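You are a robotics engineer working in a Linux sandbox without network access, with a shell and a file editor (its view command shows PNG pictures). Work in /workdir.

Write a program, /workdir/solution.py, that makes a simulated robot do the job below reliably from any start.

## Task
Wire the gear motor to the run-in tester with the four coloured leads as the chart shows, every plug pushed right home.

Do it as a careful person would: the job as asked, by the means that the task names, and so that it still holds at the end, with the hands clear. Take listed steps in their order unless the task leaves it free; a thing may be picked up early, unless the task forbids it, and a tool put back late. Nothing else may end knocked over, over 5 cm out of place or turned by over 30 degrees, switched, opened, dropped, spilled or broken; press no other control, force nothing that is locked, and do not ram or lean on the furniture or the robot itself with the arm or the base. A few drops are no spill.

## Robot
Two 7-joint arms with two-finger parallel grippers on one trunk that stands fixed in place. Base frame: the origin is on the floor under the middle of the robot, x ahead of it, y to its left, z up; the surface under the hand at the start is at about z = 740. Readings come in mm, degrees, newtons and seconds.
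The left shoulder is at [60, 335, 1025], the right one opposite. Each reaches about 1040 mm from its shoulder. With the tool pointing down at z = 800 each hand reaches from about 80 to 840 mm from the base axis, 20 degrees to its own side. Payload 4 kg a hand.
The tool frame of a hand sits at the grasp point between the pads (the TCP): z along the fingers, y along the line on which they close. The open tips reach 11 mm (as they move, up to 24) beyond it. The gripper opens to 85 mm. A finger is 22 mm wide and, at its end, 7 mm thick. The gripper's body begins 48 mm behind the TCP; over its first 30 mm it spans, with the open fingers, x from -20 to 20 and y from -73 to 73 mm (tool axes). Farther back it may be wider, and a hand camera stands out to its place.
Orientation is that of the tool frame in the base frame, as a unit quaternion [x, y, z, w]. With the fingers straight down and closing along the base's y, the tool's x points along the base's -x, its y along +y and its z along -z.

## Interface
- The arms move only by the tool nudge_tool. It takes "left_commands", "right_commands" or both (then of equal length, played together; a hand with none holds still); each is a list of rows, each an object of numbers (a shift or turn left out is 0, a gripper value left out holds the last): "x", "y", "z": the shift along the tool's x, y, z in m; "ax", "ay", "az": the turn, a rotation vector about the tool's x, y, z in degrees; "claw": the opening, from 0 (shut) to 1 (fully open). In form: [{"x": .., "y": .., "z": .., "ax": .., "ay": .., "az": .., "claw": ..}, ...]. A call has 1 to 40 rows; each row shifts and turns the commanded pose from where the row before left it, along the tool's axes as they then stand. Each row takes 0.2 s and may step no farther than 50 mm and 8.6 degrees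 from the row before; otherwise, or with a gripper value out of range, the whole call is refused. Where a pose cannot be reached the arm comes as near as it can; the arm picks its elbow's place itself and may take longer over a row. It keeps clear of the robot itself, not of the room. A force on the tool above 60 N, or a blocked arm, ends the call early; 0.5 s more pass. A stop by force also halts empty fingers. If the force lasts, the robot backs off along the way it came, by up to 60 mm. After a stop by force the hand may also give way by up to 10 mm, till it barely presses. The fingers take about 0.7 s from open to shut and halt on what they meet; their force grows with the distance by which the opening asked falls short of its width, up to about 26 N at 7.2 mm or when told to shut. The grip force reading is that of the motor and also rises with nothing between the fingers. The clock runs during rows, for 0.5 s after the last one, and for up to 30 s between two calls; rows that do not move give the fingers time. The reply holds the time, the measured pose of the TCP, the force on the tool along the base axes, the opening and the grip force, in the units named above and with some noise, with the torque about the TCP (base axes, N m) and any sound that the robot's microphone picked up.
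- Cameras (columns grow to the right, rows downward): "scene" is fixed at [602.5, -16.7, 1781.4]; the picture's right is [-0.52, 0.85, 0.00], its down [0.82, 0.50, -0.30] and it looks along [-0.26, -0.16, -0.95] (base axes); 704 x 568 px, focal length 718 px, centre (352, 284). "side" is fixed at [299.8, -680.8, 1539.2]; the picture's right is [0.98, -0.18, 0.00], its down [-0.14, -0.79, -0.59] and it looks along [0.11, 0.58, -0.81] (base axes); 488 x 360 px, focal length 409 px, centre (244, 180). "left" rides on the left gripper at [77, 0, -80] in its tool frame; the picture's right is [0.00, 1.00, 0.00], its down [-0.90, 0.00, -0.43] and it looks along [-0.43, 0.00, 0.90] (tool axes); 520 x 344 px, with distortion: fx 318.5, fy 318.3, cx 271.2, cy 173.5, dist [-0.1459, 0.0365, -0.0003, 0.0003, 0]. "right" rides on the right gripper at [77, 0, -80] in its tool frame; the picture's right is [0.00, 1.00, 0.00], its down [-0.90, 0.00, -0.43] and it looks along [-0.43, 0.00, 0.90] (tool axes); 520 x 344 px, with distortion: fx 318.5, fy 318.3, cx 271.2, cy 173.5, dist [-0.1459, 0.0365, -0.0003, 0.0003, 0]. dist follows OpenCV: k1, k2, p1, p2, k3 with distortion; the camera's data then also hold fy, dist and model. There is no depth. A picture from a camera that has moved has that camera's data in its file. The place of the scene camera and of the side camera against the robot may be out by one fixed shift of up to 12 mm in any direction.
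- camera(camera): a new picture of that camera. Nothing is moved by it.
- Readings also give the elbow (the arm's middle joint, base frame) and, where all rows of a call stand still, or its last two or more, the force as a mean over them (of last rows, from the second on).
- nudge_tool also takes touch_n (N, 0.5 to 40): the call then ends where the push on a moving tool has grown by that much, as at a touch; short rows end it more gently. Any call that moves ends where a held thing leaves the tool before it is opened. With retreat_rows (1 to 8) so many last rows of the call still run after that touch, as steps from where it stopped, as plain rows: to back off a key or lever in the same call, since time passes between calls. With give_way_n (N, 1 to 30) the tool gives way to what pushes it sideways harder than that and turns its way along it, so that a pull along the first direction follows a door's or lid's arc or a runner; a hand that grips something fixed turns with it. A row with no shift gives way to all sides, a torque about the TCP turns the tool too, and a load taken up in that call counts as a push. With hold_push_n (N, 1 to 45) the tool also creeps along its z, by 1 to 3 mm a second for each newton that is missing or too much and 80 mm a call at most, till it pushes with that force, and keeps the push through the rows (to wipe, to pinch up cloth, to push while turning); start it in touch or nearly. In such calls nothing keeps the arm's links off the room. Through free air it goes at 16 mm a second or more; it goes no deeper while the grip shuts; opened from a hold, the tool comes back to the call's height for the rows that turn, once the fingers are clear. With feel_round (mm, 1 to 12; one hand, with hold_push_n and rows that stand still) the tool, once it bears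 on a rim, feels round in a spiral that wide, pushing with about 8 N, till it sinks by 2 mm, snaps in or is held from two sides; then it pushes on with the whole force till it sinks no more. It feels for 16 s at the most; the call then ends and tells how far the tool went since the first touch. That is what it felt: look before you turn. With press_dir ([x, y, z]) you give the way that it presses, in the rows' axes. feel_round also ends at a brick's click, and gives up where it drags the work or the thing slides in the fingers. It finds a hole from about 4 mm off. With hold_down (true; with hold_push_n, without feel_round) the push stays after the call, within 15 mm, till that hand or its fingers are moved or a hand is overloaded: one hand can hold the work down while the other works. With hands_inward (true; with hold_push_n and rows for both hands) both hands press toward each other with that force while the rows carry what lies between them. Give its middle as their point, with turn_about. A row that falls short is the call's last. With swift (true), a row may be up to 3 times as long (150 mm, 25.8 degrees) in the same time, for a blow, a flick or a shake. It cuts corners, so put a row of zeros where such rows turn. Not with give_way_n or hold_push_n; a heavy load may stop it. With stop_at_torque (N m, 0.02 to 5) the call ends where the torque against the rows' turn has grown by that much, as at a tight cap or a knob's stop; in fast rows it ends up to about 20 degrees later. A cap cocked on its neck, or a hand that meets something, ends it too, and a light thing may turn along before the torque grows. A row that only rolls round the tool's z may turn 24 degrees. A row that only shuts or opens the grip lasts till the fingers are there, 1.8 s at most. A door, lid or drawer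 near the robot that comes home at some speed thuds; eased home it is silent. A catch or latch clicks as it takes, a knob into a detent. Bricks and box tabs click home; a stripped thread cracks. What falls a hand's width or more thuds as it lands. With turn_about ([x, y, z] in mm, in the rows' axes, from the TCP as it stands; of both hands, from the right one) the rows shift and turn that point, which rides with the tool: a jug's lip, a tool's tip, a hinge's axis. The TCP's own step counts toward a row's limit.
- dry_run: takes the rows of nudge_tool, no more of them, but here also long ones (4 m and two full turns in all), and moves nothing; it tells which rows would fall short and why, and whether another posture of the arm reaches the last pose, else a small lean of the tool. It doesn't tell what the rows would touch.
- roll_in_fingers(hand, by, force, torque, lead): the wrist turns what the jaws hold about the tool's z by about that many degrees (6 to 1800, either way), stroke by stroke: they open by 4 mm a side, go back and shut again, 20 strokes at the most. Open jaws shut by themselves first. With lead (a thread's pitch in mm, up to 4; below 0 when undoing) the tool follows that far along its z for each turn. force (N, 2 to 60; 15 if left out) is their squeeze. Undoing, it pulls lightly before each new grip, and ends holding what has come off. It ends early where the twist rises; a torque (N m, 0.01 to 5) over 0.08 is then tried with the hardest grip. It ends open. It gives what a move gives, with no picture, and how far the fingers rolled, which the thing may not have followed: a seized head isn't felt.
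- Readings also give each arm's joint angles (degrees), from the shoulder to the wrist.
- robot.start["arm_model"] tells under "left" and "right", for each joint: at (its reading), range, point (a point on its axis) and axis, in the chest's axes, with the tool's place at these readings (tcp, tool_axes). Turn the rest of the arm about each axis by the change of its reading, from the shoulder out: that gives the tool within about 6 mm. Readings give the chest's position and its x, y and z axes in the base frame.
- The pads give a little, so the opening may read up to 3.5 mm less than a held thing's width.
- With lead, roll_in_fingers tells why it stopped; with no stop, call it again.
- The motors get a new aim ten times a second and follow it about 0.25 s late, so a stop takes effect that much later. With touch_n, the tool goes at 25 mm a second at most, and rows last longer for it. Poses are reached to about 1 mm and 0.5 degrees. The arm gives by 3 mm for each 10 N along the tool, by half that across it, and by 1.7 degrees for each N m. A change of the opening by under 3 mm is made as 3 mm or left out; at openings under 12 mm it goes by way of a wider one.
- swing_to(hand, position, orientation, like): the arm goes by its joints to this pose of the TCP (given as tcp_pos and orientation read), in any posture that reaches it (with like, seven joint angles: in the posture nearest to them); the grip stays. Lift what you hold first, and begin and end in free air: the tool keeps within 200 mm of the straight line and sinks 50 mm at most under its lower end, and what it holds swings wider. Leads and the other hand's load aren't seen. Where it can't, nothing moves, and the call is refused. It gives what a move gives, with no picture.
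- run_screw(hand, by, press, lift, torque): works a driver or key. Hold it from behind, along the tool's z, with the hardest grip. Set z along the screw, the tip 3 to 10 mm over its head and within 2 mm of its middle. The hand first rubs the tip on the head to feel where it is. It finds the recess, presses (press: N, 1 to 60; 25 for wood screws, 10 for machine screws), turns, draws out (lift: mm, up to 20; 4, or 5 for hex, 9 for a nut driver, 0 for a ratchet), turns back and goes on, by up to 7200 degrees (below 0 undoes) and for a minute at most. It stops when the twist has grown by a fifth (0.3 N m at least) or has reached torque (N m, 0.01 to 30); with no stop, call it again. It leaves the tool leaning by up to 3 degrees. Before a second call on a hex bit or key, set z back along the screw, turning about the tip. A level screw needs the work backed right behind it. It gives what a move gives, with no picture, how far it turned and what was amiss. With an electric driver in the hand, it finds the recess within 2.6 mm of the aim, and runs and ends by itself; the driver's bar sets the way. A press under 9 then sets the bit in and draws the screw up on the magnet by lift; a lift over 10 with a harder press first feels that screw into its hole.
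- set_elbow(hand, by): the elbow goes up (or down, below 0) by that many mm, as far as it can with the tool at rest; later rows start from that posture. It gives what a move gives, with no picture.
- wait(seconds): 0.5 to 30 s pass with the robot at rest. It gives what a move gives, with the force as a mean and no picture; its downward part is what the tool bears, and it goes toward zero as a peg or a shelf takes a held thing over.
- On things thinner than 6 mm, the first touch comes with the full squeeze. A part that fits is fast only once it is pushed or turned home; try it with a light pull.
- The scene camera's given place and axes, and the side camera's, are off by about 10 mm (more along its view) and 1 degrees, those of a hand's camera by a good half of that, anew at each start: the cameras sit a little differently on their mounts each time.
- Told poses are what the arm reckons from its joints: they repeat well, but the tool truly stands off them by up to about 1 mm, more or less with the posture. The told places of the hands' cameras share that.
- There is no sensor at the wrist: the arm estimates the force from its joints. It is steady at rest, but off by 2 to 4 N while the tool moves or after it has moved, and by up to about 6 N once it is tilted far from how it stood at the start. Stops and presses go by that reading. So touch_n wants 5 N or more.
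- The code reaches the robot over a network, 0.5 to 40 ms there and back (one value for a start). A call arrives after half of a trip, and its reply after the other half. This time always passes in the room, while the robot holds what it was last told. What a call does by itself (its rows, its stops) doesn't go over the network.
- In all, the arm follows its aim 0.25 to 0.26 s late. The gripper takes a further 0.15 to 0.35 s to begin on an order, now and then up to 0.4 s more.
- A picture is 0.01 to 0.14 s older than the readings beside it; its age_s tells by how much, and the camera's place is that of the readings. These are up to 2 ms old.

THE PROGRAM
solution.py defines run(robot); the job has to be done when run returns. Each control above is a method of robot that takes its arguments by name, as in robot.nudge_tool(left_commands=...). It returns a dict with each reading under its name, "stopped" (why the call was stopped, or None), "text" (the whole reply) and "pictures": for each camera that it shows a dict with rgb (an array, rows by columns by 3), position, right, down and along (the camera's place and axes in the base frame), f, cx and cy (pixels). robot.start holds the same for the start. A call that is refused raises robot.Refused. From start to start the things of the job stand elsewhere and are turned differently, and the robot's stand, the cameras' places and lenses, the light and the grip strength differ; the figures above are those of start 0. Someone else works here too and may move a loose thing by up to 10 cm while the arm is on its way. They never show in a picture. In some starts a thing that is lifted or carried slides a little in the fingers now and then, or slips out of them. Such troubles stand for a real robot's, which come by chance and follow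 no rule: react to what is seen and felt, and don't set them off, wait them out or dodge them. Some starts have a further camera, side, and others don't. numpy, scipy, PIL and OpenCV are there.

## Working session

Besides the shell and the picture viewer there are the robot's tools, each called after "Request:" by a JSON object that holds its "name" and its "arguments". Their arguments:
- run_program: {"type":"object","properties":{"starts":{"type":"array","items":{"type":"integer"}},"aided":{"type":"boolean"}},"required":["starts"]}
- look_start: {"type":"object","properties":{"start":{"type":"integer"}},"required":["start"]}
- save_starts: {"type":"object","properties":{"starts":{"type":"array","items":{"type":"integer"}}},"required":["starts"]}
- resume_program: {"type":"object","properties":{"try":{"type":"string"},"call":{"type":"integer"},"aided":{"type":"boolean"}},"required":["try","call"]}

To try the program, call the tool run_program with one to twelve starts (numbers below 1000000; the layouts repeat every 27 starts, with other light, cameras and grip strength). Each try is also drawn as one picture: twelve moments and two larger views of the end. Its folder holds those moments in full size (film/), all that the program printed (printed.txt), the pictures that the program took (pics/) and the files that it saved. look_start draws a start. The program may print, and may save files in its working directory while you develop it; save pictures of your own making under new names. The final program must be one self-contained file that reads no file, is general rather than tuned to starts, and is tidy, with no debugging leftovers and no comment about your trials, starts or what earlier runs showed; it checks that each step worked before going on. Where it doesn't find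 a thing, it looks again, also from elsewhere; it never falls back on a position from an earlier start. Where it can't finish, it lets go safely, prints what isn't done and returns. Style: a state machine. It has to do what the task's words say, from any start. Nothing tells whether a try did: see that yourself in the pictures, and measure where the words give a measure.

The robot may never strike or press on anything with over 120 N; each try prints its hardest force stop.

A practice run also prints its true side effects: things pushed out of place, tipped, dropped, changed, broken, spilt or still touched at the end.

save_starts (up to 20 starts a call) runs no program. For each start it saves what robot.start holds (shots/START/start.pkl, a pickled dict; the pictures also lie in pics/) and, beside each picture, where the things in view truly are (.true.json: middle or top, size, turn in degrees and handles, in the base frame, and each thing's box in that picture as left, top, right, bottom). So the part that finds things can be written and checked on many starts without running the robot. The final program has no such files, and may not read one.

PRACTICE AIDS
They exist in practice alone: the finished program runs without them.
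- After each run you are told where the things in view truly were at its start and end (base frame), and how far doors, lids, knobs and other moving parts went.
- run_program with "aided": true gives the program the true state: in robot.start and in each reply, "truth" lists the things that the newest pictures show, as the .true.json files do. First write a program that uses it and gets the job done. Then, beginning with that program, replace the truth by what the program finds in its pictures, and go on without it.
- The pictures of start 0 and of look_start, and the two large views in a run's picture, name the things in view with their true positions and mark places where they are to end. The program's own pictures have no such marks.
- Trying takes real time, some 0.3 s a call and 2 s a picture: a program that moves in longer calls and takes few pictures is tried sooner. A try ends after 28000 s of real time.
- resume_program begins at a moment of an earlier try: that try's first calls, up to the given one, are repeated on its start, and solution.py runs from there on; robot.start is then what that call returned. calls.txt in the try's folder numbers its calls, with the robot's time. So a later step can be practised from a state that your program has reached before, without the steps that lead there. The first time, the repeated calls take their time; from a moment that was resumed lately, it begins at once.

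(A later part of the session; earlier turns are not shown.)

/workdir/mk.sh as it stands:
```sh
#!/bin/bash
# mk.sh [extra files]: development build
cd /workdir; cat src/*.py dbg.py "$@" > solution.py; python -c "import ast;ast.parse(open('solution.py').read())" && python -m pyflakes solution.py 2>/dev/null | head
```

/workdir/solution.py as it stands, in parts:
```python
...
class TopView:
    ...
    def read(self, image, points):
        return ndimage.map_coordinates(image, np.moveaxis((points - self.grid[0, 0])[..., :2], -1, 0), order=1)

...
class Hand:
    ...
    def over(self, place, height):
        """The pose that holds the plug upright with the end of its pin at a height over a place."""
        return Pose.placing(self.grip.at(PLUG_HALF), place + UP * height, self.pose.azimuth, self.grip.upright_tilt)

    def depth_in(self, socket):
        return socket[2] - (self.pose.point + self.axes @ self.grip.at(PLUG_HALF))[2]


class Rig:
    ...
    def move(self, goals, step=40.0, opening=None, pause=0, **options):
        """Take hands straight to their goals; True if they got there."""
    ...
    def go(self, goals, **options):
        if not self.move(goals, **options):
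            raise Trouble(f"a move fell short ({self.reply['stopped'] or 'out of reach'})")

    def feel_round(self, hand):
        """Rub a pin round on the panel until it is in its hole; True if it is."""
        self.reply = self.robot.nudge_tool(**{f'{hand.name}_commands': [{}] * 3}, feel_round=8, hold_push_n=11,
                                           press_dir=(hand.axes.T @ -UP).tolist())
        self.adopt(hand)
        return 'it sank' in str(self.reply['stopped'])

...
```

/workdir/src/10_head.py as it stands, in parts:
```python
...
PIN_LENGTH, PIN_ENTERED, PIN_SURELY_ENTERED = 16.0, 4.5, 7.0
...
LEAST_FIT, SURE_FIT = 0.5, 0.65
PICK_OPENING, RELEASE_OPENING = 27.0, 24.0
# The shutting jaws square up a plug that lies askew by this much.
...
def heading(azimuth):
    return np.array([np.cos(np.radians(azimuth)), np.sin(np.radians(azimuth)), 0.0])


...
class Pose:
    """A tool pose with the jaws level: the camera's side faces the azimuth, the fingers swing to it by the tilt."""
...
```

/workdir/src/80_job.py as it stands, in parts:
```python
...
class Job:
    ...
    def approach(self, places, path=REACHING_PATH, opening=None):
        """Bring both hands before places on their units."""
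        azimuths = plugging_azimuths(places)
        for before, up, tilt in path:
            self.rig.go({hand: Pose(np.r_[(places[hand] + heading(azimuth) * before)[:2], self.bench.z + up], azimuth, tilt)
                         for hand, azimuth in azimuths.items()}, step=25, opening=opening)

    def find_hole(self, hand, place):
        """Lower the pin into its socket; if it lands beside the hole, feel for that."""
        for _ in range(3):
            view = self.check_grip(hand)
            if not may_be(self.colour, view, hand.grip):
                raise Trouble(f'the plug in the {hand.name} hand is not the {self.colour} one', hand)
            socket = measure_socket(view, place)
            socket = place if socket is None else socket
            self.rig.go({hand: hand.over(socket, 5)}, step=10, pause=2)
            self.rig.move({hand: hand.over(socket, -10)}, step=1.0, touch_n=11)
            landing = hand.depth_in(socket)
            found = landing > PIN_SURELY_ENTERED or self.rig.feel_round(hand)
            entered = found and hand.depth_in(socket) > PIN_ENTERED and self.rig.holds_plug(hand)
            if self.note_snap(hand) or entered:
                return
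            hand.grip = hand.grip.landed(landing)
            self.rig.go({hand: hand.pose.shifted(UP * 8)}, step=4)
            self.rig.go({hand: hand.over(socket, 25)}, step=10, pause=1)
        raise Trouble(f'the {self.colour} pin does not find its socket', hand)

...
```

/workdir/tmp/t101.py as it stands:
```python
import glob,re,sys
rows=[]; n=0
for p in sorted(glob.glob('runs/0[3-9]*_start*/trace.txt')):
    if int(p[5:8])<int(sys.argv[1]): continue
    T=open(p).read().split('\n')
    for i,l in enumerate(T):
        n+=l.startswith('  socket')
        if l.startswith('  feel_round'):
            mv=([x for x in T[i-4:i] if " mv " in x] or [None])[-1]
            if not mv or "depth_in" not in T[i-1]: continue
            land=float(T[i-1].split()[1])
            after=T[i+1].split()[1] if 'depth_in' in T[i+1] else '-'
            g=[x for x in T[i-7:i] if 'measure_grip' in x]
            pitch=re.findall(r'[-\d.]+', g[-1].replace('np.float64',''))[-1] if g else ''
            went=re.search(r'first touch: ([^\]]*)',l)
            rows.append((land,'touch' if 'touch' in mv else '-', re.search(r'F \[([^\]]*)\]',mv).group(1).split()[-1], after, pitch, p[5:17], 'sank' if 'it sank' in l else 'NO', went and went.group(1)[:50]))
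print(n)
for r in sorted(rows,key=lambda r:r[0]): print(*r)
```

```bash
cd /workdir && cat src/50_grip.py src/70_plan.py
```

```text
# ---------------------------------------------------------------- a plug in the fingers

@dataclass
class Grip:
    """Where a held plug's pin is, in the tool's frame: the middle of its round tip and the way it points."""
    tip: np.ndarray
    pitch: float

    @property
    def axis(self):
        return np.array([np.cos(np.radians(self.pitch)), 0, np.sin(np.radians(self.pitch))])

    @property
    def upright_tilt(self):
        """The tool's tilt at which the pin points straight down."""
        return self.pitch - 90

    def at(self, along, above=0.0):
        """A point on the plug, counted from its middle."""
        return self.tip + self.axis * (along - PIN_TIP) + np.cross([0, 1, 0], self.axis) * above

    def moved(self, slide, turn):
        pivot = self.at(*GRIP_CENTRE)
        swung = Rotation.from_euler('y', -turn, degrees=True).apply(self.tip + self.axis * slide - pivot)
        return Grip(pivot + swung, self.pitch + turn)

    def landed(self, depth):
        """The grip that looks the same to the camera, given that the pin met the panel at this supposed depth."""
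        ray = unit(self.tip - CAMERA_IN_TOOL)
        return Grip(self.tip - ray * np.clip(depth / (ray @ self.axis), -7, 7), self.pitch)

    def is_firm(self):
        """Whether enough of the body is between the pads and the pin stands clear of them."""
        offset = NOMINAL_GRIP.at(*GRIP_CENTRE) - self.at(*GRIP_CENTRE)
        return abs(self.pitch - PICK_TILT) < 18 and abs(offset @ self.axis) < 7 and np.linalg.norm(offset) < 9


def lowest_corner(tilt):
    return np.array([-FINGER_HALF_WIDTH * np.sign(tilt), 0, FINGER_TIP])


NOMINAL_GRIP = Grip(lowest_corner(PICK_TILT) - Grip(np.zeros(3), PICK_TILT).at(GRIP_ALONG, LOW_GRIP - PLUG_RADIUS),
                    PICK_TILT)


def white_of(view):
    grey = view.rgb.mean(-1)
    bright = view.rgb[(grey > np.percentile(grey, 75)) & (view.rgb.max(-1) < 252)]
    return np.median(bright, 0) if len(bright) > 100 else np.full(3, 255.0)


def gilt_image(view):
    """How much yellower than white each pixel is."""
    red, green, blue = np.moveaxis(view.rgb / white_of(view), -1, 0)
    off_hue = np.maximum(np.abs(red - 1.1 * green) - 0.15 * green, 0)
    return (np.minimum(red, green) - blue - 0.6 * off_hue).astype(np.float32)


def may_be(colour, view, grip):
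    """False if the plug that a hand holds upright looks clearly more like one of another colour."""
    along, across = patch(-8, 8, -4, 4)[..., None]
    body = view.sample(view.from_tool(grip.at(along, PLUG_RADIUS) + across * [0, 1, 0])[None])[0]
    seen = np.median(tints(np.log((body + 10) / (white_of(view) + 10))), 0)
    misfits = {name: np.linalg.norm(seen - usual) for name, usual in UPRIGHT_TINTS.items()}
    return misfits[colour] < min(misfits.values()) + 0.25


def see_pin(view, grip):
    """The pixels where the pin comes out from behind the body and where it ends; None if it doesn't show."""
    step = 0.2
    along, across = np.arange(-12, 48, step), np.arange(-7, 7, step)
    points = view.from_tool(grip.at(0) + along[:, None, None] * grip.axis + across[:, None] * [0, 1, 0])
    strip = cv2.GaussianBlur(view.sample(points, gilt_image(view)), (0, 0), 1.5)
    core = ndimage.uniform_filter1d(strip, int(3 / step), axis=1)
    sides = np.maximum(*(ndimage.shift(core, (0, way * 4.5 / step), order=0, mode='nearest') for way in (1, -1)))
    ridge = ndimage.uniform_filter1d(core - sides, int(8 / step), axis=0)
    row, column = np.unravel_index(ridge.argmax(), ridge.shape)
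    if ridge[row, column] < 0.04:
        return None
    profile = core[:, column]
    parts = ndimage.label(profile > 0.5 * np.median(profile[max(row - 15, 0):row + 15]))[0]
    rows = np.flatnonzero(parts == parts[row])
    if not parts[row] or not 6 < len(rows) * step < 22:
        return None
    ends = []
    for end, part in ((rows[0], rows[:len(rows) // 2]), (rows[-1], rows[len(rows) // 2:])):
        section = strip[part].mean(0) * (np.abs(across - across[column]) < 3.5)
        inside = np.flatnonzero(section > 0.4 * section.max())
        ends.append(view.project(points[end, inside].mean(0)))
    return np.array(ends)


def measure_grip(view, expected):
    """The grip that explains the pin in a picture by a slide and a turn in the fingers; None without a pin."""
    seen = see_pin(view, expected)
    if seen is None:
        return None

    def changed(p):
        grip = expected.moved(p[0], p[1])
        return Grip(grip.tip + [0, p[2], 0], grip.pitch)

    def misfit(p, stiffness):
        grip = changed(p)
        ray = unit(grip.tip - view.to_tool(view.position))
        rim = grip.tip + PIN_RADIUS * unit(grip.axis - ray * (ray @ grip.axis))
        errors = view.project(view.from_tool([grip.at(*BODY_EDGE), rim])) - seen
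        return np.r_[errors[:, 1], errors[1, 0], stiffness * p[1]]

    turned, unturned = (least_squares(misfit, np.zeros(3), args=(stiffness,)).x for stiffness in (0.02, 2.0))
    return changed(turned if abs(turned[1]) > 5 else unturned)


# ---------------------------------------------------------------- where the hands may go

def hand_shell():
    """Points on the outside of a nearly shut hand, its camera and its wrist, in the tool's frame."""
    blocks = [[(FINGER_TIP, -11, 11, 20), (-27, -20, 20, 45), (-70, -20, 20, 66), (-100, -38, 38, 45)],
              [(-72, 0, 97, 22), (-108, 0, 97, 22)], [(-85, -55, 0, 38), (-125, -55, 0, 38)]]
    points = []
    for sections in blocks:
        for first, second in zip(sections, sections[1:]):
            for z, low, high, half in np.linspace(first, second, 6):
                points += itertools.product(np.linspace(low, high, 3), (-half, 0, half), [z])
    for z, radius in np.linspace((-110, 52), (-WRIST_BEHIND_TOOL, 72), 12):
        points += [heading(azimuth) * radius + UP * z for azimuth in range(0, 360, 30)]
    return np.array(points)


HAND_SHELL = hand_shell()


class Clutter:
    """Points of the cables and of the plug bodies that lie about."""

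    def __init__(self, cables, bodies):
        self.cables, self.bodies = cKDTree(cables), cKDTree(bodies)

    @staticmethod
    def of(leads):
        nothing = [np.zeros((0, 3))]
        return Clutter(np.vstack([lead.line() for lead in leads] + nothing),
                       np.vstack([plug.outline() for lead in leads for plug in lead.plugs] + nothing))

    def room(self, plug):
        """A measure of how free a plug would lie."""
        line = plug.at(np.arange(-60.0, 61, 10))
        return min(self.cables.query(line)[0].min(), 35) + 2 * min(self.bodies.query(line)[0].min(), 50)


class Bench:
    """The two units on the bench, and what they leave to the hands."""

    def __init__(self, tester, motor):
        self.units = tester, motor
        self.middle = (tester.foot + motor.foot) / 2
        self.z = self.middle[2]

    def place(self, ahead, left, up):
        return self.middle + [ahead, left, up]

    def clearance(self, pose):
        points = pose.to_base(HAND_SHELL)
        return min(each.distance(points).min() for each in self.units)

    def admits(self, hand, pose, margin=4):
        return hand.reaches(pose) and self.clearance(pose) > margin

    def above(self, pose):
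        """A pose near by that is high over the strip of bench in front of the units."""
        x, y, z = pose.point
        point = np.array([min(x, self.middle[0] - 110), y, np.clip(z, self.z + 240, self.z + 320)])
        return Pose(point, pose.azimuth, np.clip(pose.tilt, -5, 30))

    def pose_at(self, plug, azimuth, tilt, height):
        return Pose.placing(lowest_corner(tilt), np.r_[plug.at(GRIP_ALONG)[:2], self.z + height], azimuth, tilt)

    def grasp(self, hand, plug, clutter, tilt=PICK_TILT, flip=0.0, leeway=50.0):
        """The pose in which a hand can take a plug without meeting a unit or catching another lead, or None."""
        for yaw in PICK_YAWS:
            jaws = plug.turned(yaw)
            height = HIGH_GRIP if jaws.covers(clutter.cables.data, -19, 4, 23.5).any() else LOW_GRIP
            pose = self.pose_at(jaws, azimuth_of(heading(jaws.azimuth + flip), hand.facing(90)), tilt, height)
            if (abs(pose.azimuth - hand.facing(90)) <= leeway and self.admits(hand, pose)
                    and not jaws.covers(clutter.bodies.data, -22, 5, 22).any()):
                return pose
        return None

    def upright_grasp(self, hand, plug, clutter):
        """A pose in which a hand can take a plug that lies awkwardly, only to move it; or None."""
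        poses = (self.grasp(hand, plug, clutter, tilt, flip, 90.0) for tilt in (1, -15, 20, -30) for flip in (0, 180))
        return next(filter(None, poses), None)

    def close_look(self, hand, plug, azimuth, nearest):
        poses = [Pose.looking(plug.middle, nearest + more, azimuth, tilt)
                 for more in range(0, 181, 15) for tilt in (30, 42, 15)]
        return next((pose for pose in poses if self.admits(hand, pose, 8)), poses[-1])

    def free_spot(self, hand, lefts, clutter):
        """Where on the strip in front of the units a hand could best take a plug, at one of some places along it."""
        spots = [Plug(np.array([self.middle[0] - ahead, y, self.z + PLUG_RADIUS]), hand.facing(90))
                 for ahead in range(120, 201, 10) for y in lefts
                 if ahead == 120 or self.middle[0] - ahead > NEAREST_SPOT]
        return max(spots, key=lambda spot: clutter.room(spot) - 0.2 * abs(spot.middle[0] - self.middle[0] + 135))

    def better_place(self, hand, pose, plug, taker, clutter):
        """The pose that sets an awkward plug down lengthwise where the taker can get at it; or None."""
        azimuth = azimuth_of(heading(taker.facing(90)), plug.azimuth)

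        def merit(spot):
            return (clutter.room(spot) - 0.2 * spot.distance(plug)
                    + 200 * self.admits(taker, self.pose_at(spot, taker.facing(90), PICK_TILT, LOW_GRIP)))

        places = level_grid(self.place(-190, -400, 0), self.place(-109, 401, 0), self.z + PLUG_RADIUS, 20)
        spots = sorted((Plug(place, azimuth) for place in places.reshape(-1, 3)), key=merit, reverse=True)
        poses = (self.pose_at(spot, pose.azimuth + azimuth - plug.azimuth, pose.tilt, HIGH_GRIP) for spot in spots)
        return next((pose for pose in poses if self.admits(hand, pose)), None)


def seated_pose(socket, azimuth):
    """The pose of a hand that holds a plug which is home in a socket."""
    return Pose.placing(NOMINAL_GRIP.at(BODY_FRONT), socket, azimuth, NOMINAL_GRIP.upright_tilt)


def withdrawn(pose):
    """A pose drawn back from a standing plug."""
    return pose.shifted(UP * 25 + heading(pose.azimuth) * 35)


def plugging_azimuths(sockets):
    """The least turned azimuths for both hands at their sockets that keep the wrists in reach and apart."""
    def cost(choice):
        wrists, total = [], 0.0
        for (hand, socket), azimuth in zip(sockets.items(), choice):
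            pose = seated_pose(socket, azimuth)
            wrists.append(hand.wrist(pose))
            total += abs(azimuth - 180) + 3 * max(0, 25 - hand.slack(pose))
        return total + 3 * max(0, 215 - np.linalg.norm(wrists[0] - wrists[1]))

    return dict(zip(sockets, min(itertools.product(np.arange(140.0, 221, 5), repeat=2), key=cost)))
```

```bash
cd /workdir && python3 tmp/t101.py 30 | awk '{print $1,$2,$3,$4,$5,$6,$7}' | awk 'NR==1 || $1>2.0' | head -80
```

```text
515      
2.1 touch 2.6 13.1 50.1 030_start117 sank
2.2 touch 1.2 12.7 68.1 040_start222 sank
2.3 touch -0.2 13.2 66.7 033_start132 sank
2.3 touch 2.2 12.4 68.2 039_start222 sank
4.9 - 4.4 11.2 55.0 041_start235 sank
5.0 - 8.4 8.7 55.1 033_start130 sank
5.3 - 9.2 10.7 54.9 041_start235 sank
5.4 - 10.5 10.9 55.1 041_start238 sank
5.5 - 7.5 10.1 55.2 033_start139 sank
5.5 touch 1.3 11.3 49.5 041_start236 sank
5.6 - 7.3 11.0 55.1 041_start238 sank
5.7 - 7. 11.0 54.9 036_start237 sank
5.7 - 5.7 - 54.7 041_start227 NO
5.8 - 5.6 11.2 55.1 033_start133 sank
5.8 - 4.9 11.5 61.0 033_start136 sank
5.8 - 6.6 12.0 55.2 034_start119 sank
5.8 - 6.3 11.9 55.1 035_start146 sank
5.8 - 11.5 9.2 54.9 035_start148 sank
5.8 - 5.1 15.3 55.4 035_start154 sank
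5.8 - 8.9 11.9 54.8 040_start222 sank
5.8 - 8.2 - 55.0 041_start230 NO
5.8 - 7.6 9.6 54.7 041_start230 sank
5.9 - 10.5 10.7 55.2 031_start119 sank
5.9 - 7.2 11.2 55.2 033_start141 sank
5.9 - 6.2 11.1 55.2 033_start143 sank
5.9 - 10.6 11.0 55.2 034_start119 sank
5.9 - 6.2 11.2 55.0 035_start147 sank
5.9 - 8. 10.1 55.0 036_start221 sank
5.9 - 4.7 10.9 54.9 036_start224 sank
6.0 - 6.1 11.9 55.0 033_start138 sank
6.0 - 6.4 12.8 60.5 033_start139 sank
6.0 - 4.9 11.0 54.8 035_start156 sank
6.0 - 9.6 12.0 54.9 041_start236 sank
6.1 - 6.9 11.7 55.2 031_start119 sank
6.1 - 5. 12.0 48.1 033_start133 sank
6.1 - 3.6 12.2 55.1 035_start146 sank
6.1 - 4.4 11.7 54.7 041_start232 sank
6.1 - 9.6 10.0 55.2 041_start235 sank
6.1 - 4.6 11.4 54.9 041_start236 sank
6.2 - 5.8 11.3 55.3 033_start133 sank
6.2 - 5.6 12.1 55.1 033_start133 sank
6.2 - 6.7 - 54.9 033_start135 NO
6.2 - 9.3 11.2 55.1 035_start148 sank
6.2 - 7.8 9.8 55.0 035_start156 sank
6.2 - 6.8 11.4 54.7 036_start220 sank
6.2 - 6.4 11.2 54.3 036_start221 sank
6.2 - 5.6 10.8 54.9 036_start224 sank
6.2 - 7.9 11.4 54.9 041_start232 sank
6.3 - 8. 11.9 54.8 035_start146 sank
6.3 - 7.4 11.2 55.1 035_start150 sank
6.3 - 5.3 12.0 55.0 035_start152 sank
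6.3 - 6. 11.7 55.1 035_start155 sank
6.3 - 8.3 11.8 54.9 036_start226 sank
6.3 - 6.8 11.6 54.9 039_start222 sank
6.3 - 6.4 - 55.0 041_start236 NO
6.3 - 5.5 11.6 54.9 041_start236 sank
6.4 - 7.4 11.3 55.0 033_start135 sank
6.4 - 5.6 11.8 55.0 035_start149 sank
6.4 - 6.4 11.2 55.1 036_start237 sank
6.4 - 6.8 - 56.1 041_start231 NO
6.5 - 4.2 12.3 63.6 032_start109 sank
6.5 - 7.3 12.1 55.0 033_start131 sank
6.5 - 6.8 12.0 54.9 033_start133 sank
6.5 - 6.4 11.9 54.7 036_start216 sank
6.6 - 6.7 11.8 55.0 036_start220 sank
6.9 - 6.4 12.7 54.9 036_start221 sank
```

```bash
cd /workdir && cp -r src tmp/src_bak5 && python3 - <<'E'
import re
p='src/80_job.py'; s=open(p).read()
old="""            self.rig.move({hand: hand.over(socket, -10)}, step=1.0, touch_n=11)
            landing = hand.depth_in(socket)
            found = landing > PIN_SURELY_ENTERED or self.rig.feel_round(hand)
"""
new="""            unhindered = self.rig.move({hand: hand.over(socket, -10)}, step=1.0, touch_n=11)
            landing = hand.depth_in(socket)
            found = landing > (PIN_ENTERED if unhindered else PIN_SURELY_ENTERED) or self.rig.feel_round(hand)
"""
assert old in s; s=s.replace(old,new)
old="""            self.rig.go({hand: Pose(np.r_[(places[hand] + heading(azimuth) * before)[:2], self.bench.z + up], azimuth, tilt)
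                         for hand, azimuth in azimuths.items()}, step=25, opening=opening)
"""
new="""            points = {hand: places[hand] + heading(azimuth) * before for hand, azimuth in azimuths.items()}
            self.rig.go({hand: Pose(np.r_[point[:2], self.bench.z + up], azimuths[hand], tilt)
                         for hand, point in points.items()}, step=25, opening=opening)
"""
assert old in s; s=s.replace(old,new)
open(p,'w').write(s)
p='src/10_head.py'; s=open(p).read()
s=s.replace("PICK_OPENING, RELEASE_OPENING = 27.0, 24.0","PICK_OPENING, RELEASE_OPENING = 27.0, 22.0")
open(p,'w').write(s)
E
awk 'length>120{print FILENAME": "FNR}' src/*.py; ./mk.sh; python3 -c "import ast;ast.parse(open('solution.py').read())"; grep -h "set_jaws (24" runs/041_*/trace.txt | head -5
```

```text
  set_jaws (24.0, [23.5, 23.5], '')
  set_jaws (24.0, [23.5, 23.5], '')
  set_jaws (24.0, [23.5, 23.5], '')
  set_jaws (24.0, [23.5, 23.5], '')
  set_jaws (24.0, [24.4], '')
```

Request:
{"name": "run_program", "arguments": {"starts": [239,240,241,242,243,244,245,246,247,248,251,253]}}

```text
start 239: the program ran to its end; ended at 390 s after 338 calls; force stops 0; side effects: none; picture: runs/042_start239/film.png
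truly, at the start (base frame, mm): brown test lead middle [323.0, 17.0, 743.0]; brown test plug middle [348.0, 289.0, 747.0], turned 74.0 degrees; brown test plug middle [299.0, -255.0, 747.0], turned 90.0 degrees; black test lead middle [268.0, 0.0, 743.0]; black test plug middle [276.0, 273.0, 747.0], turned 74.0 degrees; black test plug middle [259.0, -273.0, 747.0], turned 93.0 degrees; grey test lead middle [417.0, -130.0, 743.0]; grey test plug middle [421.0, 143.0, 747.0], turned 83.0 degrees; grey test plug middle [413.0, -403.0, 747.0], turned 80.0 degrees; green test lead middle [358.0, -146.0, 743.0]; green test plug middle [363.0, 126.0, 747.0], turned 75.0 degrees; green test plug middle [374.0, -418.0, 747.0], turned 99.0 degrees; wiring chart middle [760.0, 14.0, 873.0], turned -93.0 degrees
truly, at the end (base frame, mm): brown test lead middle [554.0, -13.0, 931.0]; brown test plug middle [479.0, 132.0, 822.0], turned 0.0 degrees; brown test plug middle [491.0, -168.0, 880.0], turned -180.0 degrees; black test lead middle [542.0, -69.0, 938.0]; black test plug middle [479.0, 94.0, 822.0], turned 0.0 degrees; black test plug middle [491.0, -244.0, 880.0], turned 179.0 degrees; grey test lead middle [556.0, -68.0, 944.0]; grey test plug middle [479.0, 56.0, 822.0], turned 0.0 degrees; grey test plug middle [491.0, -206.0, 880.0], turned 180.0 degrees; green test lead middle [545.0, -125.0, 950.0]; green test plug middle [479.0, 18.0, 822.0], turned 0.0 degrees; green test plug middle [491.0, -282.0, 880.0], turned 171.0 degrees
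All four leads are wired as the chart shows.
 | wired 4 t 389.9

start 240: the program ran to its end; ended at 409 s after 346 calls; force stops 0; side effects: none; picture: runs/042_start240/film.png
truly, at the start (base frame, mm): brown test lead middle [506.0, -44.0, 743.0]; brown test plug middle [486.0, 223.0, 747.0], turned 68.0 degrees; brown test plug middle [512.0, -310.0, 747.0], turned 79.0 degrees; black test lead middle [428.0, 140.0, 743.0]; black test plug middle [459.0, 411.0, 747.0], turned 68.0 degrees; black test plug middle [398.0, -132.0, 747.0], turned 89.0 degrees; grey test lead middle [504.0, 42.0, 744.0]; grey test plug middle [517.0, 314.0, 747.0], turned 49.0 degrees; grey test plug middle [488.0, -230.0, 747.0], turned 128.0 degrees; green test lead middle [453.0, 50.0, 743.0]; green test plug middle [476.0, 322.0, 747.0], turned 70.0 degrees; green test plug middle [429.0, -222.0, 747.0], turned 90.0 degrees
truly, at the end (base frame, mm): brown test lead middle [652.0, 82.0, 935.0]; brown test plug middle [579.0, 232.0, 822.0], turned 0.0 degrees; brown test plug middle [591.0, -68.0, 880.0], turned 91.0 degrees; black test lead middle [640.0, 32.0, 939.0]; black test plug middle [579.0, 194.0, 822.0], turned 0.0 degrees; black test plug middle [591.0, -144.0, 880.0], turned -180.0 degrees; grey test lead middle [651.0, 32.0, 947.0]; grey test plug middle [579.0, 156.0, 822.0], turned -1.0 degrees; grey test plug middle [591.0, -106.0, 880.0], turned -179.0 degrees; green test lead middle [643.0, -23.0, 949.0]; green test plug middle [579.0, 118.0, 822.0], turned 0.0 degrees; green test plug middle [591.0, -182.0, 880.0], turned -180.0 degrees
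All four leads are wired as the chart shows.
draw_out:brown | wired 4 t 408.7

start 241: the program ran to its end; ended at 453 s after 367 calls; force stops 0; side effects: none; picture: runs/042_start241/film.png
truly, at the start (base frame, mm): brown test lead middle [402.0, -102.0, 743.0]; brown test plug middle [385.0, 170.0, 747.0], turned 78.0 degrees; brown test plug middle [420.0, -375.0, 747.0], turned 98.0 degrees; black test lead middle [280.0, -38.0, 743.0]; black test plug middle [275.0, 235.0, 747.0], turned 77.0 degrees; black test plug middle [286.0, -311.0, 747.0], turned 96.0 degrees; grey test lead middle [341.0, 93.0, 743.0]; grey test plug middle [280.0, 359.0, 747.0], turned 80.0 degrees; grey test plug middle [393.0, -174.0, 747.0], turned 94.0 degrees; green test lead middle [334.0, 7.0, 744.0]; green test plug middle [322.0, 275.0, 747.0], turned 160.0 degrees; green test plug middle [342.0, -265.0, 747.0], turned 92.0 degrees; wiring chart middle [753.0, 63.0, 873.0], turned -88.0 degrees
truly, at the end (base frame, mm): brown test lead middle [550.0, 38.0, 939.0]; brown test plug middle [479.0, 182.0, 822.0], turned -1.0 degrees; brown test plug middle [491.0, -118.0, 880.0], turned -179.0 degrees; black test lead middle [538.0, -17.0, 942.0]; black test plug middle [479.0, 144.0, 822.0], turned 0.0 degrees; black test plug middle [491.0, -194.0, 880.0], turned 180.0 degrees; grey test lead middle [548.0, -17.0, 954.0]; grey test plug middle [479.0, 106.0, 822.0], turned 0.0 degrees; grey test plug middle [491.0, -156.0, 880.0], turned -179.0 degrees; green test lead middle [540.0, -73.0, 953.0]; green test plug middle [479.0, 68.0, 822.0], turned 0.0 degrees; green test plug middle [491.0, -232.0, 880.0], turned 180.0 degrees
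All four leads are wired as the chart shows.
take_again:grey | wired 4 t 452.7

start 242: the program ran to its end; ended at 402 s after 339 calls; force stops 0; side effects: none; picture: runs/042_start242/film.png
truly, at the start (base frame, mm): brown test lead middle [368.0, -84.0, 743.0]; brown test plug middle [365.0, 189.0, 747.0], turned 76.0 degrees; brown test plug middle [371.0, -357.0, 747.0], turned 96.0 degrees; black test lead middle [278.0, -31.0, 743.0]; black test plug middle [272.0, 242.0, 747.0], turned 77.0 degrees; black test plug middle [283.0, -304.0, 747.0], turned 96.0 degrees; grey test lead middle [409.0, -60.0, 743.0]; grey test plug middle [414.0, 213.0, 747.0], turned 82.0 degrees; grey test plug middle [404.0, -333.0, 747.0], turned 80.0 degrees; green test lead middle [307.0, -127.0, 743.0]; green test plug middle [302.0, 146.0, 747.0], turned 77.0 degrees; green test plug middle [312.0, -400.0, 747.0], turned 96.0 degrees; wiring chart middle [774.0, -13.0, 873.0], turned -90.0 degrees
truly, at the end (base frame, mm): brown test lead middle [553.0, -12.0, 936.0]; brown test plug middle [479.0, 132.0, 822.0], turned 0.0 degrees; brown test plug middle [491.0, -168.0, 880.0], turned 180.0 degrees; black test lead middle [537.0, -68.0, 944.0]; black test plug middle [479.0, 94.0, 822.0], turned 0.0 degrees; black test plug middle [491.0, -244.0, 880.0], turned 180.0 degrees; grey test lead middle [555.0, -67.0, 946.0]; grey test plug middle [479.0, 56.0, 822.0], turned -1.0 degrees; grey test plug middle [491.0, -206.0, 880.0], turned -179.0 degrees; green test lead middle [542.0, -124.0, 951.0]; green test plug middle [479.0, 18.0, 822.0], turned 0.0 degrees; green test plug middle [491.0, -282.0, 880.0], turned 170.0 degrees
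All four leads are wired as the chart shows.
 | wired 4 t 402.0

start 243: the program ran to its end; ended at 408 s after 339 calls; force stops 0; side effects: none; picture: runs/042_start243/film.png
truly, at the start (base frame, mm): brown test lead middle [365.0, -110.0, 743.0]; brown test plug middle [377.0, 160.0, 747.0], turned -37.0 degrees; brown test plug middle [375.0, -381.0, 747.0], turned 110.0 degrees; black test lead middle [283.0, -146.0, 743.0]; black test plug middle [276.0, 127.0, 747.0], turned 87.0 degrees; black test plug middle [293.0, -419.0, 747.0], turned 97.0 degrees; grey test lead middle [365.0, 56.0, 743.0]; grey test plug middle [308.0, 321.0, 747.0], turned 76.0 degrees; grey test plug middle [404.0, -209.0, 747.0], turned 27.0 degrees; green test lead middle [298.0, -63.0, 743.0]; green test plug middle [298.0, 210.0, 747.0], turned 80.0 degrees; green test plug middle [297.0, -336.0, 747.0], turned 94.0 degrees; wiring chart middle [741.0, -103.0, 873.0], turned -72.0 degrees
truly, at the end (base frame, mm): brown test lead middle [549.0, -11.0, 939.0]; brown test plug middle [479.0, 132.0, 822.0], turned 0.0 degrees; brown test plug middle [491.0, -168.0, 880.0], turned 180.0 degrees; black test lead middle [535.0, -67.0, 947.0]; black test plug middle [479.0, 94.0, 822.0], turned -1.0 degrees; black test plug middle [492.0, -244.0, 880.0], turned -180.0 degrees; grey test lead middle [553.0, -67.0, 948.0]; grey test plug middle [479.0, 56.0, 822.0], turned 0.0 degrees; grey test plug middle [491.0, -206.0, 880.0], turned -180.0 degrees; green test lead middle [541.0, -125.0, 953.0]; green test plug middle [479.0, 18.0, 822.0], turned 0.0 degrees; green test plug middle [491.0, -282.0, 880.0], turned 170.0 degrees
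All four leads are wired as the chart shows.
 | wired 4 t 408.1

start 244: the program ran to its end; ended at 502 s after 404 calls; force stops 0; side effects: none; picture: runs/042_start244/film.png
truly, at the start (base frame, mm): brown test lead middle [364.0, 37.0, 743.0]; brown test plug middle [381.0, 309.0, 747.0], turned 1.0 degrees; brown test plug middle [347.0, -234.0, 747.0], turned 96.0 degrees; black test lead middle [378.0, -180.0, 743.0]; black test plug middle [386.0, 91.0, 747.0], turned 88.0 degrees; black test plug middle [367.0, -453.0, 747.0], turned 98.0 degrees; grey test lead middle [400.0, -91.0, 744.0]; grey test plug middle [429.0, 180.0, 747.0], turned 29.0 degrees; grey test plug middle [357.0, -359.0, 749.0], turned 174.0 degrees; green test lead middle [375.0, -191.0, 745.0]; green test plug middle [335.0, 73.0, 747.0], turned 36.0 degrees; green test plug middle [436.0, -454.0, 747.0], turned 123.0 degrees; wiring chart middle [726.0, -99.0, 873.0], turned -78.0 degrees
truly, at the end (base frame, mm): brown test lead middle [556.0, -25.0, 919.0]; brown test plug middle [479.0, 132.0, 822.0], turned -1.0 degrees; brown test plug middle [491.0, -168.0, 880.0], turned 91.0 degrees; black test lead middle [536.0, -68.0, 944.0]; black test plug middle [479.0, 94.0, 822.0], turned 0.0 degrees; black test plug middle [491.0, -244.0, 880.0], turned -179.0 degrees; grey test lead middle [559.0, -56.0, 926.0]; grey test plug middle [479.0, 56.0, 822.0], turned 90.0 degrees; grey test plug middle [491.0, -206.0, 880.0], turned 180.0 degrees; green test lead middle [556.0, -122.0, 926.0]; green test plug middle [479.0, 18.0, 822.0], turned 0.0 degrees; green test plug middle [491.0, -282.0, 880.0], turned 170.0 degrees
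Trouble: the brown plug does not lie free
Trouble: the brown plug does not lie free
All four leads are wired as the chart shows.
draw_out:green [206s] [220s] draw_out:brown draw_out:grey | wired 4 t 502.0

start 245: the program ran to its end; ended at 418 s after 348 calls; force stops 0; side effects: none; picture: runs/042_start245/film.png
truly, at the start (base frame, mm): brown test lead middle [404.0, -39.0, 743.0]; brown test plug middle [443.0, 231.0, 747.0], turned 53.0 degrees; brown test plug middle [366.0, -310.0, 747.0], turned -98.0 degrees; black test lead middle [331.0, -50.0, 743.0]; black test plug middle [372.0, 219.0, 747.0], turned 73.0 degrees; black test plug middle [289.0, -320.0, 747.0], turned 86.0 degrees; grey test lead middle [431.0, 37.0, 743.0]; grey test plug middle [468.0, 308.0, 747.0], turned 77.0 degrees; grey test plug middle [390.0, -234.0, 747.0], turned 76.0 degrees; green test lead middle [366.0, -176.0, 743.0]; green test plug middle [344.0, 95.0, 747.0], turned 52.0 degrees; green test plug middle [390.0, -448.0, 747.0], turned 77.0 degrees; wiring chart middle [706.0, -84.0, 873.0], turned -89.0 degrees
truly, at the end (base frame, mm): brown test lead middle [555.0, -15.0, 930.0]; brown test plug middle [479.0, 132.0, 822.0], turned 0.0 degrees; brown test plug middle [491.0, -168.0, 880.0], turned -180.0 degrees; black test lead middle [533.0, -67.0, 948.0]; black test plug middle [479.0, 94.0, 822.0], turned 0.0 degrees; black test plug middle [491.0, -244.0, 880.0], turned 180.0 degrees; grey test lead middle [560.0, -69.0, 934.0]; grey test plug middle [479.0, 56.0, 822.0], turned 0.0 degrees; grey test plug middle [491.0, -206.0, 880.0], turned 180.0 degrees; green test lead middle [548.0, -126.0, 943.0]; green test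 plug middle [479.0, 18.0, 822.0], turned -1.0 degrees; green test plug middle [491.0, -282.0, 880.0], turned 175.0 degrees
All four leads are wired as the chart shows.
draw_out:brown | wired 4 t 417.6

start 246: the program ran to its end; ended at 413 s after 348 calls; force stops 0; side effects: none; picture: runs/042_start246/film.png
truly, at the start (base frame, mm): brown test lead middle [366.0, 42.0, 743.0]; brown test plug middle [365.0, 314.0, 747.0], turned 75.0 degrees; brown test plug middle [366.0, -232.0, 747.0], turned 95.0 degrees; black test lead middle [347.0, -135.0, 743.0]; black test plug middle [345.0, 138.0, 747.0], turned 75.0 degrees; black test plug middle [349.0, -408.0, 747.0], turned 96.0 degrees; grey test lead middle [408.0, 12.0, 745.0]; grey test plug middle [411.0, 284.0, 747.0], turned 71.0 degrees; grey test plug middle [399.0, -259.0, 747.0], turned -65.0 degrees; green test lead middle [411.0, -62.0, 743.0]; green test plug middle [434.0, 207.0, 747.0], turned 84.0 degrees; green test plug middle [380.0, -332.0, 747.0], turned 68.0 degrees; wiring chart middle [753.0, -105.0, 873.0], turned -82.0 degrees
truly, at the end (base frame, mm): brown test lead middle [554.0, 38.0, 932.0]; brown test plug middle [479.0, 182.0, 822.0], turned 0.0 degrees; brown test plug middle [491.0, -118.0, 880.0], turned -179.0 degrees; black test lead middle [542.0, -17.0, 938.0]; black test plug middle [479.0, 144.0, 822.0], turned 1.0 degrees; black test plug middle [491.0, -194.0, 880.0], turned 180.0 degrees; grey test lead middle [555.0, -18.0, 943.0]; grey test plug middle [479.0, 106.0, 822.0], turned 0.0 degrees; grey test plug middle [491.0, -156.0, 880.0], turned -179.0 degrees; green test lead middle [544.0, -66.0, 946.0]; green test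 plug middle [479.0, 68.0, 822.0], turned 90.0 degrees; green test plug middle [491.0, -232.0, 880.0], turned -179.0 degrees
All four leads are wired as the chart shows.
draw_out:green | wired 4 t 412.7

start 247: the program ran to its end; ended at 416 s after 348 calls; force stops 0; side effects: none; picture: runs/042_start247/film.png
truly, at the start (base frame, mm): brown test lead middle [375.0, 15.0, 744.0]; brown test plug middle [371.0, 283.0, 747.0], turned 83.0 degrees; brown test plug middle [297.0, -237.0, 747.0], turned 46.0 degrees; black test lead middle [369.0, -193.0, 743.0]; black test plug middle [401.0, 75.0, 747.0], turned 85.0 degrees; black test plug middle [311.0, -460.0, 747.0], turned 83.0 degrees; grey test lead middle [350.0, 44.0, 743.0]; grey test plug middle [285.0, 309.0, 747.0], turned 112.0 degrees; grey test plug middle [400.0, -223.0, 747.0], turned -43.0 degrees; green test lead middle [423.0, -123.0, 743.0]; green test plug middle [432.0, 150.0, 747.0], turned 75.0 degrees; green test plug middle [411.0, -396.0, 747.0], turned 93.0 degrees; wiring chart middle [738.0, -82.0, 873.0], turned -100.0 degrees
truly, at the end (base frame, mm): brown test lead middle [553.0, -12.0, 933.0]; brown test plug middle [479.0, 132.0, 822.0], turned 0.0 degrees; brown test plug middle [491.0, -168.0, 880.0], turned 180.0 degrees; black test lead middle [536.0, -69.0, 943.0]; black test plug middle [479.0, 94.0, 822.0], turned 0.0 degrees; black test plug middle [491.0, -244.0, 880.0], turned 180.0 degrees; grey test lead middle [557.0, -68.0, 942.0]; grey test plug middle [479.0, 56.0, 822.0], turned 0.0 degrees; grey test plug middle [491.0, -206.0, 880.0], turned -178.0 degrees; green test lead middle [543.0, -115.0, 947.0]; green test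 plug middle [479.0, 18.0, 822.0], turned 89.0 degrees; green test plug middle [492.0, -282.0, 880.0], turned 170.0 degrees
All four leads are wired as the chart shows.
draw_out:green | wired 4 t 415.7

start 248: the program ran to its end; ended at 494 s after 374 calls; force stops 0; side effects: none; picture: runs/042_start248/film.png
truly, at the start (base frame, mm): brown test lead middle [259.0, -34.0, 743.0]; brown test plug middle [272.0, 239.0, 747.0], turned 72.0 degrees; brown test plug middle [246.0, -306.0, 747.0], turned 92.0 degrees; black test lead middle [327.0, -24.0, 744.0]; black test plug middle [347.0, 247.0, 747.0], turned 92.0 degrees; black test plug middle [336.0, -291.0, 747.0], turned -26.0 degrees; grey test lead middle [346.0, -125.0, 744.0]; grey test plug middle [302.0, 136.0, 747.0], turned -66.0 degrees; grey test plug middle [329.0, -391.0, 747.0], turned 150.0 degrees; green test lead middle [328.0, -150.0, 743.0]; green test plug middle [288.0, 113.0, 747.0], turned 52.0 degrees; green test plug middle [368.0, -412.0, 747.0], turned 64.0 degrees; wiring chart middle [688.0, -200.0, 873.0], turned -101.0 degrees
truly, at the end (base frame, mm): brown test lead middle [509.0, -67.0, 911.0]; brown test plug middle [429.0, 82.0, 822.0], turned 0.0 degrees; brown test plug middle [441.0, -218.0, 880.0], turned 166.0 degrees; black test lead middle [499.0, -130.0, 919.0]; black test plug middle [429.0, 44.0, 822.0], turned 0.0 degrees; black test plug middle [441.0, -293.0, 880.0], turned 149.0 degrees; grey test lead middle [513.0, -126.0, 927.0]; grey test plug middle [429.0, 6.0, 822.0], turned -4.0 degrees; grey test plug middle [441.0, -256.0, 880.0], turned 160.0 degrees; green test lead middle [503.0, -187.0, 932.0]; green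 test plug middle [429.0, -32.0, 822.0], turned -5.0 degrees; green test plug middle [441.0, -332.0, 880.0], turned 55.0 degrees
All four leads are wired as the chart shows.
pull_free:black draw_out:black draw_out:green | wired 4 t 493.8

start 251: the program ran to its end; ended at 485 s after 396 calls; force stops 0; side effects: none; picture: runs/042_start251/film.png
truly, at the start (base frame, mm): brown test lead middle [399.0, -148.0, 744.0]; brown test plug middle [376.0, 120.0, 747.0], turned 73.0 degrees; brown test plug middle [448.0, -416.0, 747.0], turned 61.0 degrees; black test lead middle [319.0, -50.0, 743.0]; black test plug middle [357.0, 221.0, 747.0], turned 68.0 degrees; black test plug middle [281.0, -320.0, 747.0], turned 87.0 degrees; grey test lead middle [408.0, -27.0, 744.0]; grey test plug middle [430.0, 243.0, 747.0], turned -180.0 degrees; grey test plug middle [403.0, -297.0, 747.0], turned -38.0 degrees; green test lead middle [393.0, -146.0, 743.0]; green test plug middle [448.0, 118.0, 747.0], turned 116.0 degrees; green test plug middle [335.0, -412.0, 747.0], turned 17.0 degrees; wiring chart middle [744.0, 53.0, 873.0], turned -90.0 degrees
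truly, at the end (base frame, mm): brown test lead middle [555.0, -8.0, 930.0]; brown test plug middle [479.0, 132.0, 822.0], turned 0.0 degrees; brown test plug middle [491.0, -168.0, 880.0], turned -180.0 degrees; black test lead middle [542.0, -70.0, 927.0]; black test plug middle [479.0, 94.0, 822.0], turned 0.0 degrees; black test plug middle [491.0, -244.0, 880.0], turned 180.0 degrees; grey test lead middle [560.0, -69.0, 936.0]; grey test plug middle [479.0, 56.0, 822.0], turned -1.0 degrees; grey test plug middle [491.0, -206.0, 880.0], turned 180.0 degrees; green test lead middle [559.0, -128.0, 924.0]; green test plug middle [479.0, 18.0, 822.0], turned 0.0 degrees; green test plug middle [491.0, -282.0, 880.0], turned 170.0 degrees
Trouble: the grey plug does not lie free
All four leads are wired as the chart shows.
[168s] pull_free:green draw_out:green draw_out:brown | wired 4 t 485.0

start 253: the program ran to its end; ended at 471 s after 378 calls; force stops 0; side effects: none; picture: runs/042_start253/film.png
truly, at the start (base frame, mm): brown test lead middle [412.0, -214.0, 743.0]; brown test plug middle [360.0, 51.0, 747.0], turned -73.0 degrees; brown test plug middle [464.0, -480.0, 747.0], turned 158.0 degrees; black test lead middle [280.0, -22.0, 743.0]; black test plug middle [297.0, 251.0, 747.0], turned 72.0 degrees; black test plug middle [263.0, -294.0, 747.0], turned 91.0 degrees; grey test lead middle [390.0, -81.0, 744.0]; grey test plug middle [390.0, 190.0, 747.0], turned 42.0 degrees; grey test plug middle [380.0, -352.0, 747.0], turned 137.0 degrees; green test lead middle [339.0, -31.0, 743.0]; green test plug middle [351.0, 242.0, 747.0], turned 72.0 degrees; green test plug middle [328.0, -304.0, 747.0], turned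 92.0 degrees; wiring chart middle [728.0, -83.0, 873.0], turned -79.0 degrees
truly, at the end (base frame, mm): brown test lead middle [554.0, -60.0, 934.0]; brown test plug middle [479.0, 82.0, 822.0], turned 0.0 degrees; brown test plug middle [491.0, -218.0, 880.0], turned -180.0 degrees; black test lead middle [549.0, -122.0, 919.0]; black test plug middle [479.0, 44.0, 822.0], turned 0.0 degrees; black test plug middle [491.0, -294.0, 880.0], turned 170.0 degrees; grey test lead middle [566.0, -122.0, 925.0]; grey test plug middle [479.0, 6.0, 822.0], turned 0.0 degrees; grey test plug middle [492.0, -256.0, 880.0], turned -180.0 degrees; green test lead middle [555.0, -179.0, 929.0]; green test plug middle [479.0, -32.0, 822.0], turned 0.0 degrees; green test plug middle [491.0, -332.0, 880.0], turned 165.0 degrees
All four leads are wired as the chart shows.
pull_free:grey draw_out:grey draw_out:brown | wired 4 t 471.1
```

```bash
cd /workdir; grep -n "STATE" runs/042_start241/trace.txt | sed -n 1,60p | awk '{print $2,$3,$4,$5}' | tr '\n' ';'; echo; grep -c feel_round runs/042_*/trace.txt; grep -h SOUND runs/042_*/trace.txt | head; grep -h "DRY" runs/042_*/trace.txt | wc -l
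```

```text
0 turn_wrists 0.0 None;1 find_units 25.0 None;2 read_chart 68.0 None;3 survey 79.1 None;4 g 89.0 None;5 take_first 95.3 brown;6 take_second 107.1 brown;7 carry 122.7 brown;8 find_holes 134.7 brown;9 push_home 148.1 brown;10 inspect 158.8 brown;11 survey 158.8 brown;12 g 172.5 brown;13 take_first 178.6 black;14 take_second 190.2 black;15 carry 203.8 black;16 find_holes 213.1 black;17 push_home 226.0 black;18 inspect 236.2 black;19 survey 236.2 black;20 g 247.3 black;21 take_first 253.6 green;22 take_second 264.7 green;23 carry 278.4 green;24 find_holes 287.9 green;25 push_home 302.4 green;26 inspect 312.8 green;27 survey 312.8 green;28 g 325.2 green;29 take_first 328.6 grey;30 take_second 339.3 grey;31 carry 354.3 grey;32 find_holes 363.7 grey;33 push_home 376.9 grey;34 inspect 390.6 grey;35 take_again 390.6 grey;36 push_home 404.0 grey;37 inspect 416.6 grey;38 survey 416.6 grey;39 inspect_all 426.1 grey;40 finish 432.7 None;41 report 452.7 None;
runs/042_start239/trace.txt:0
runs/042_start240/trace.txt:0
runs/042_start241/trace.txt:4
runs/042_start242/trace.txt:1
runs/042_start243/trace.txt:3
runs/042_start244/trace.txt:0
runs/042_start245/trace.txt:0
runs/042_start246/trace.txt:0
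runs/042_start247/trace.txt:0
runs/042_start248/trace.txt:0
runs/042_start251/trace.txt:0
runs/042_start253/trace.txt:1
0
```

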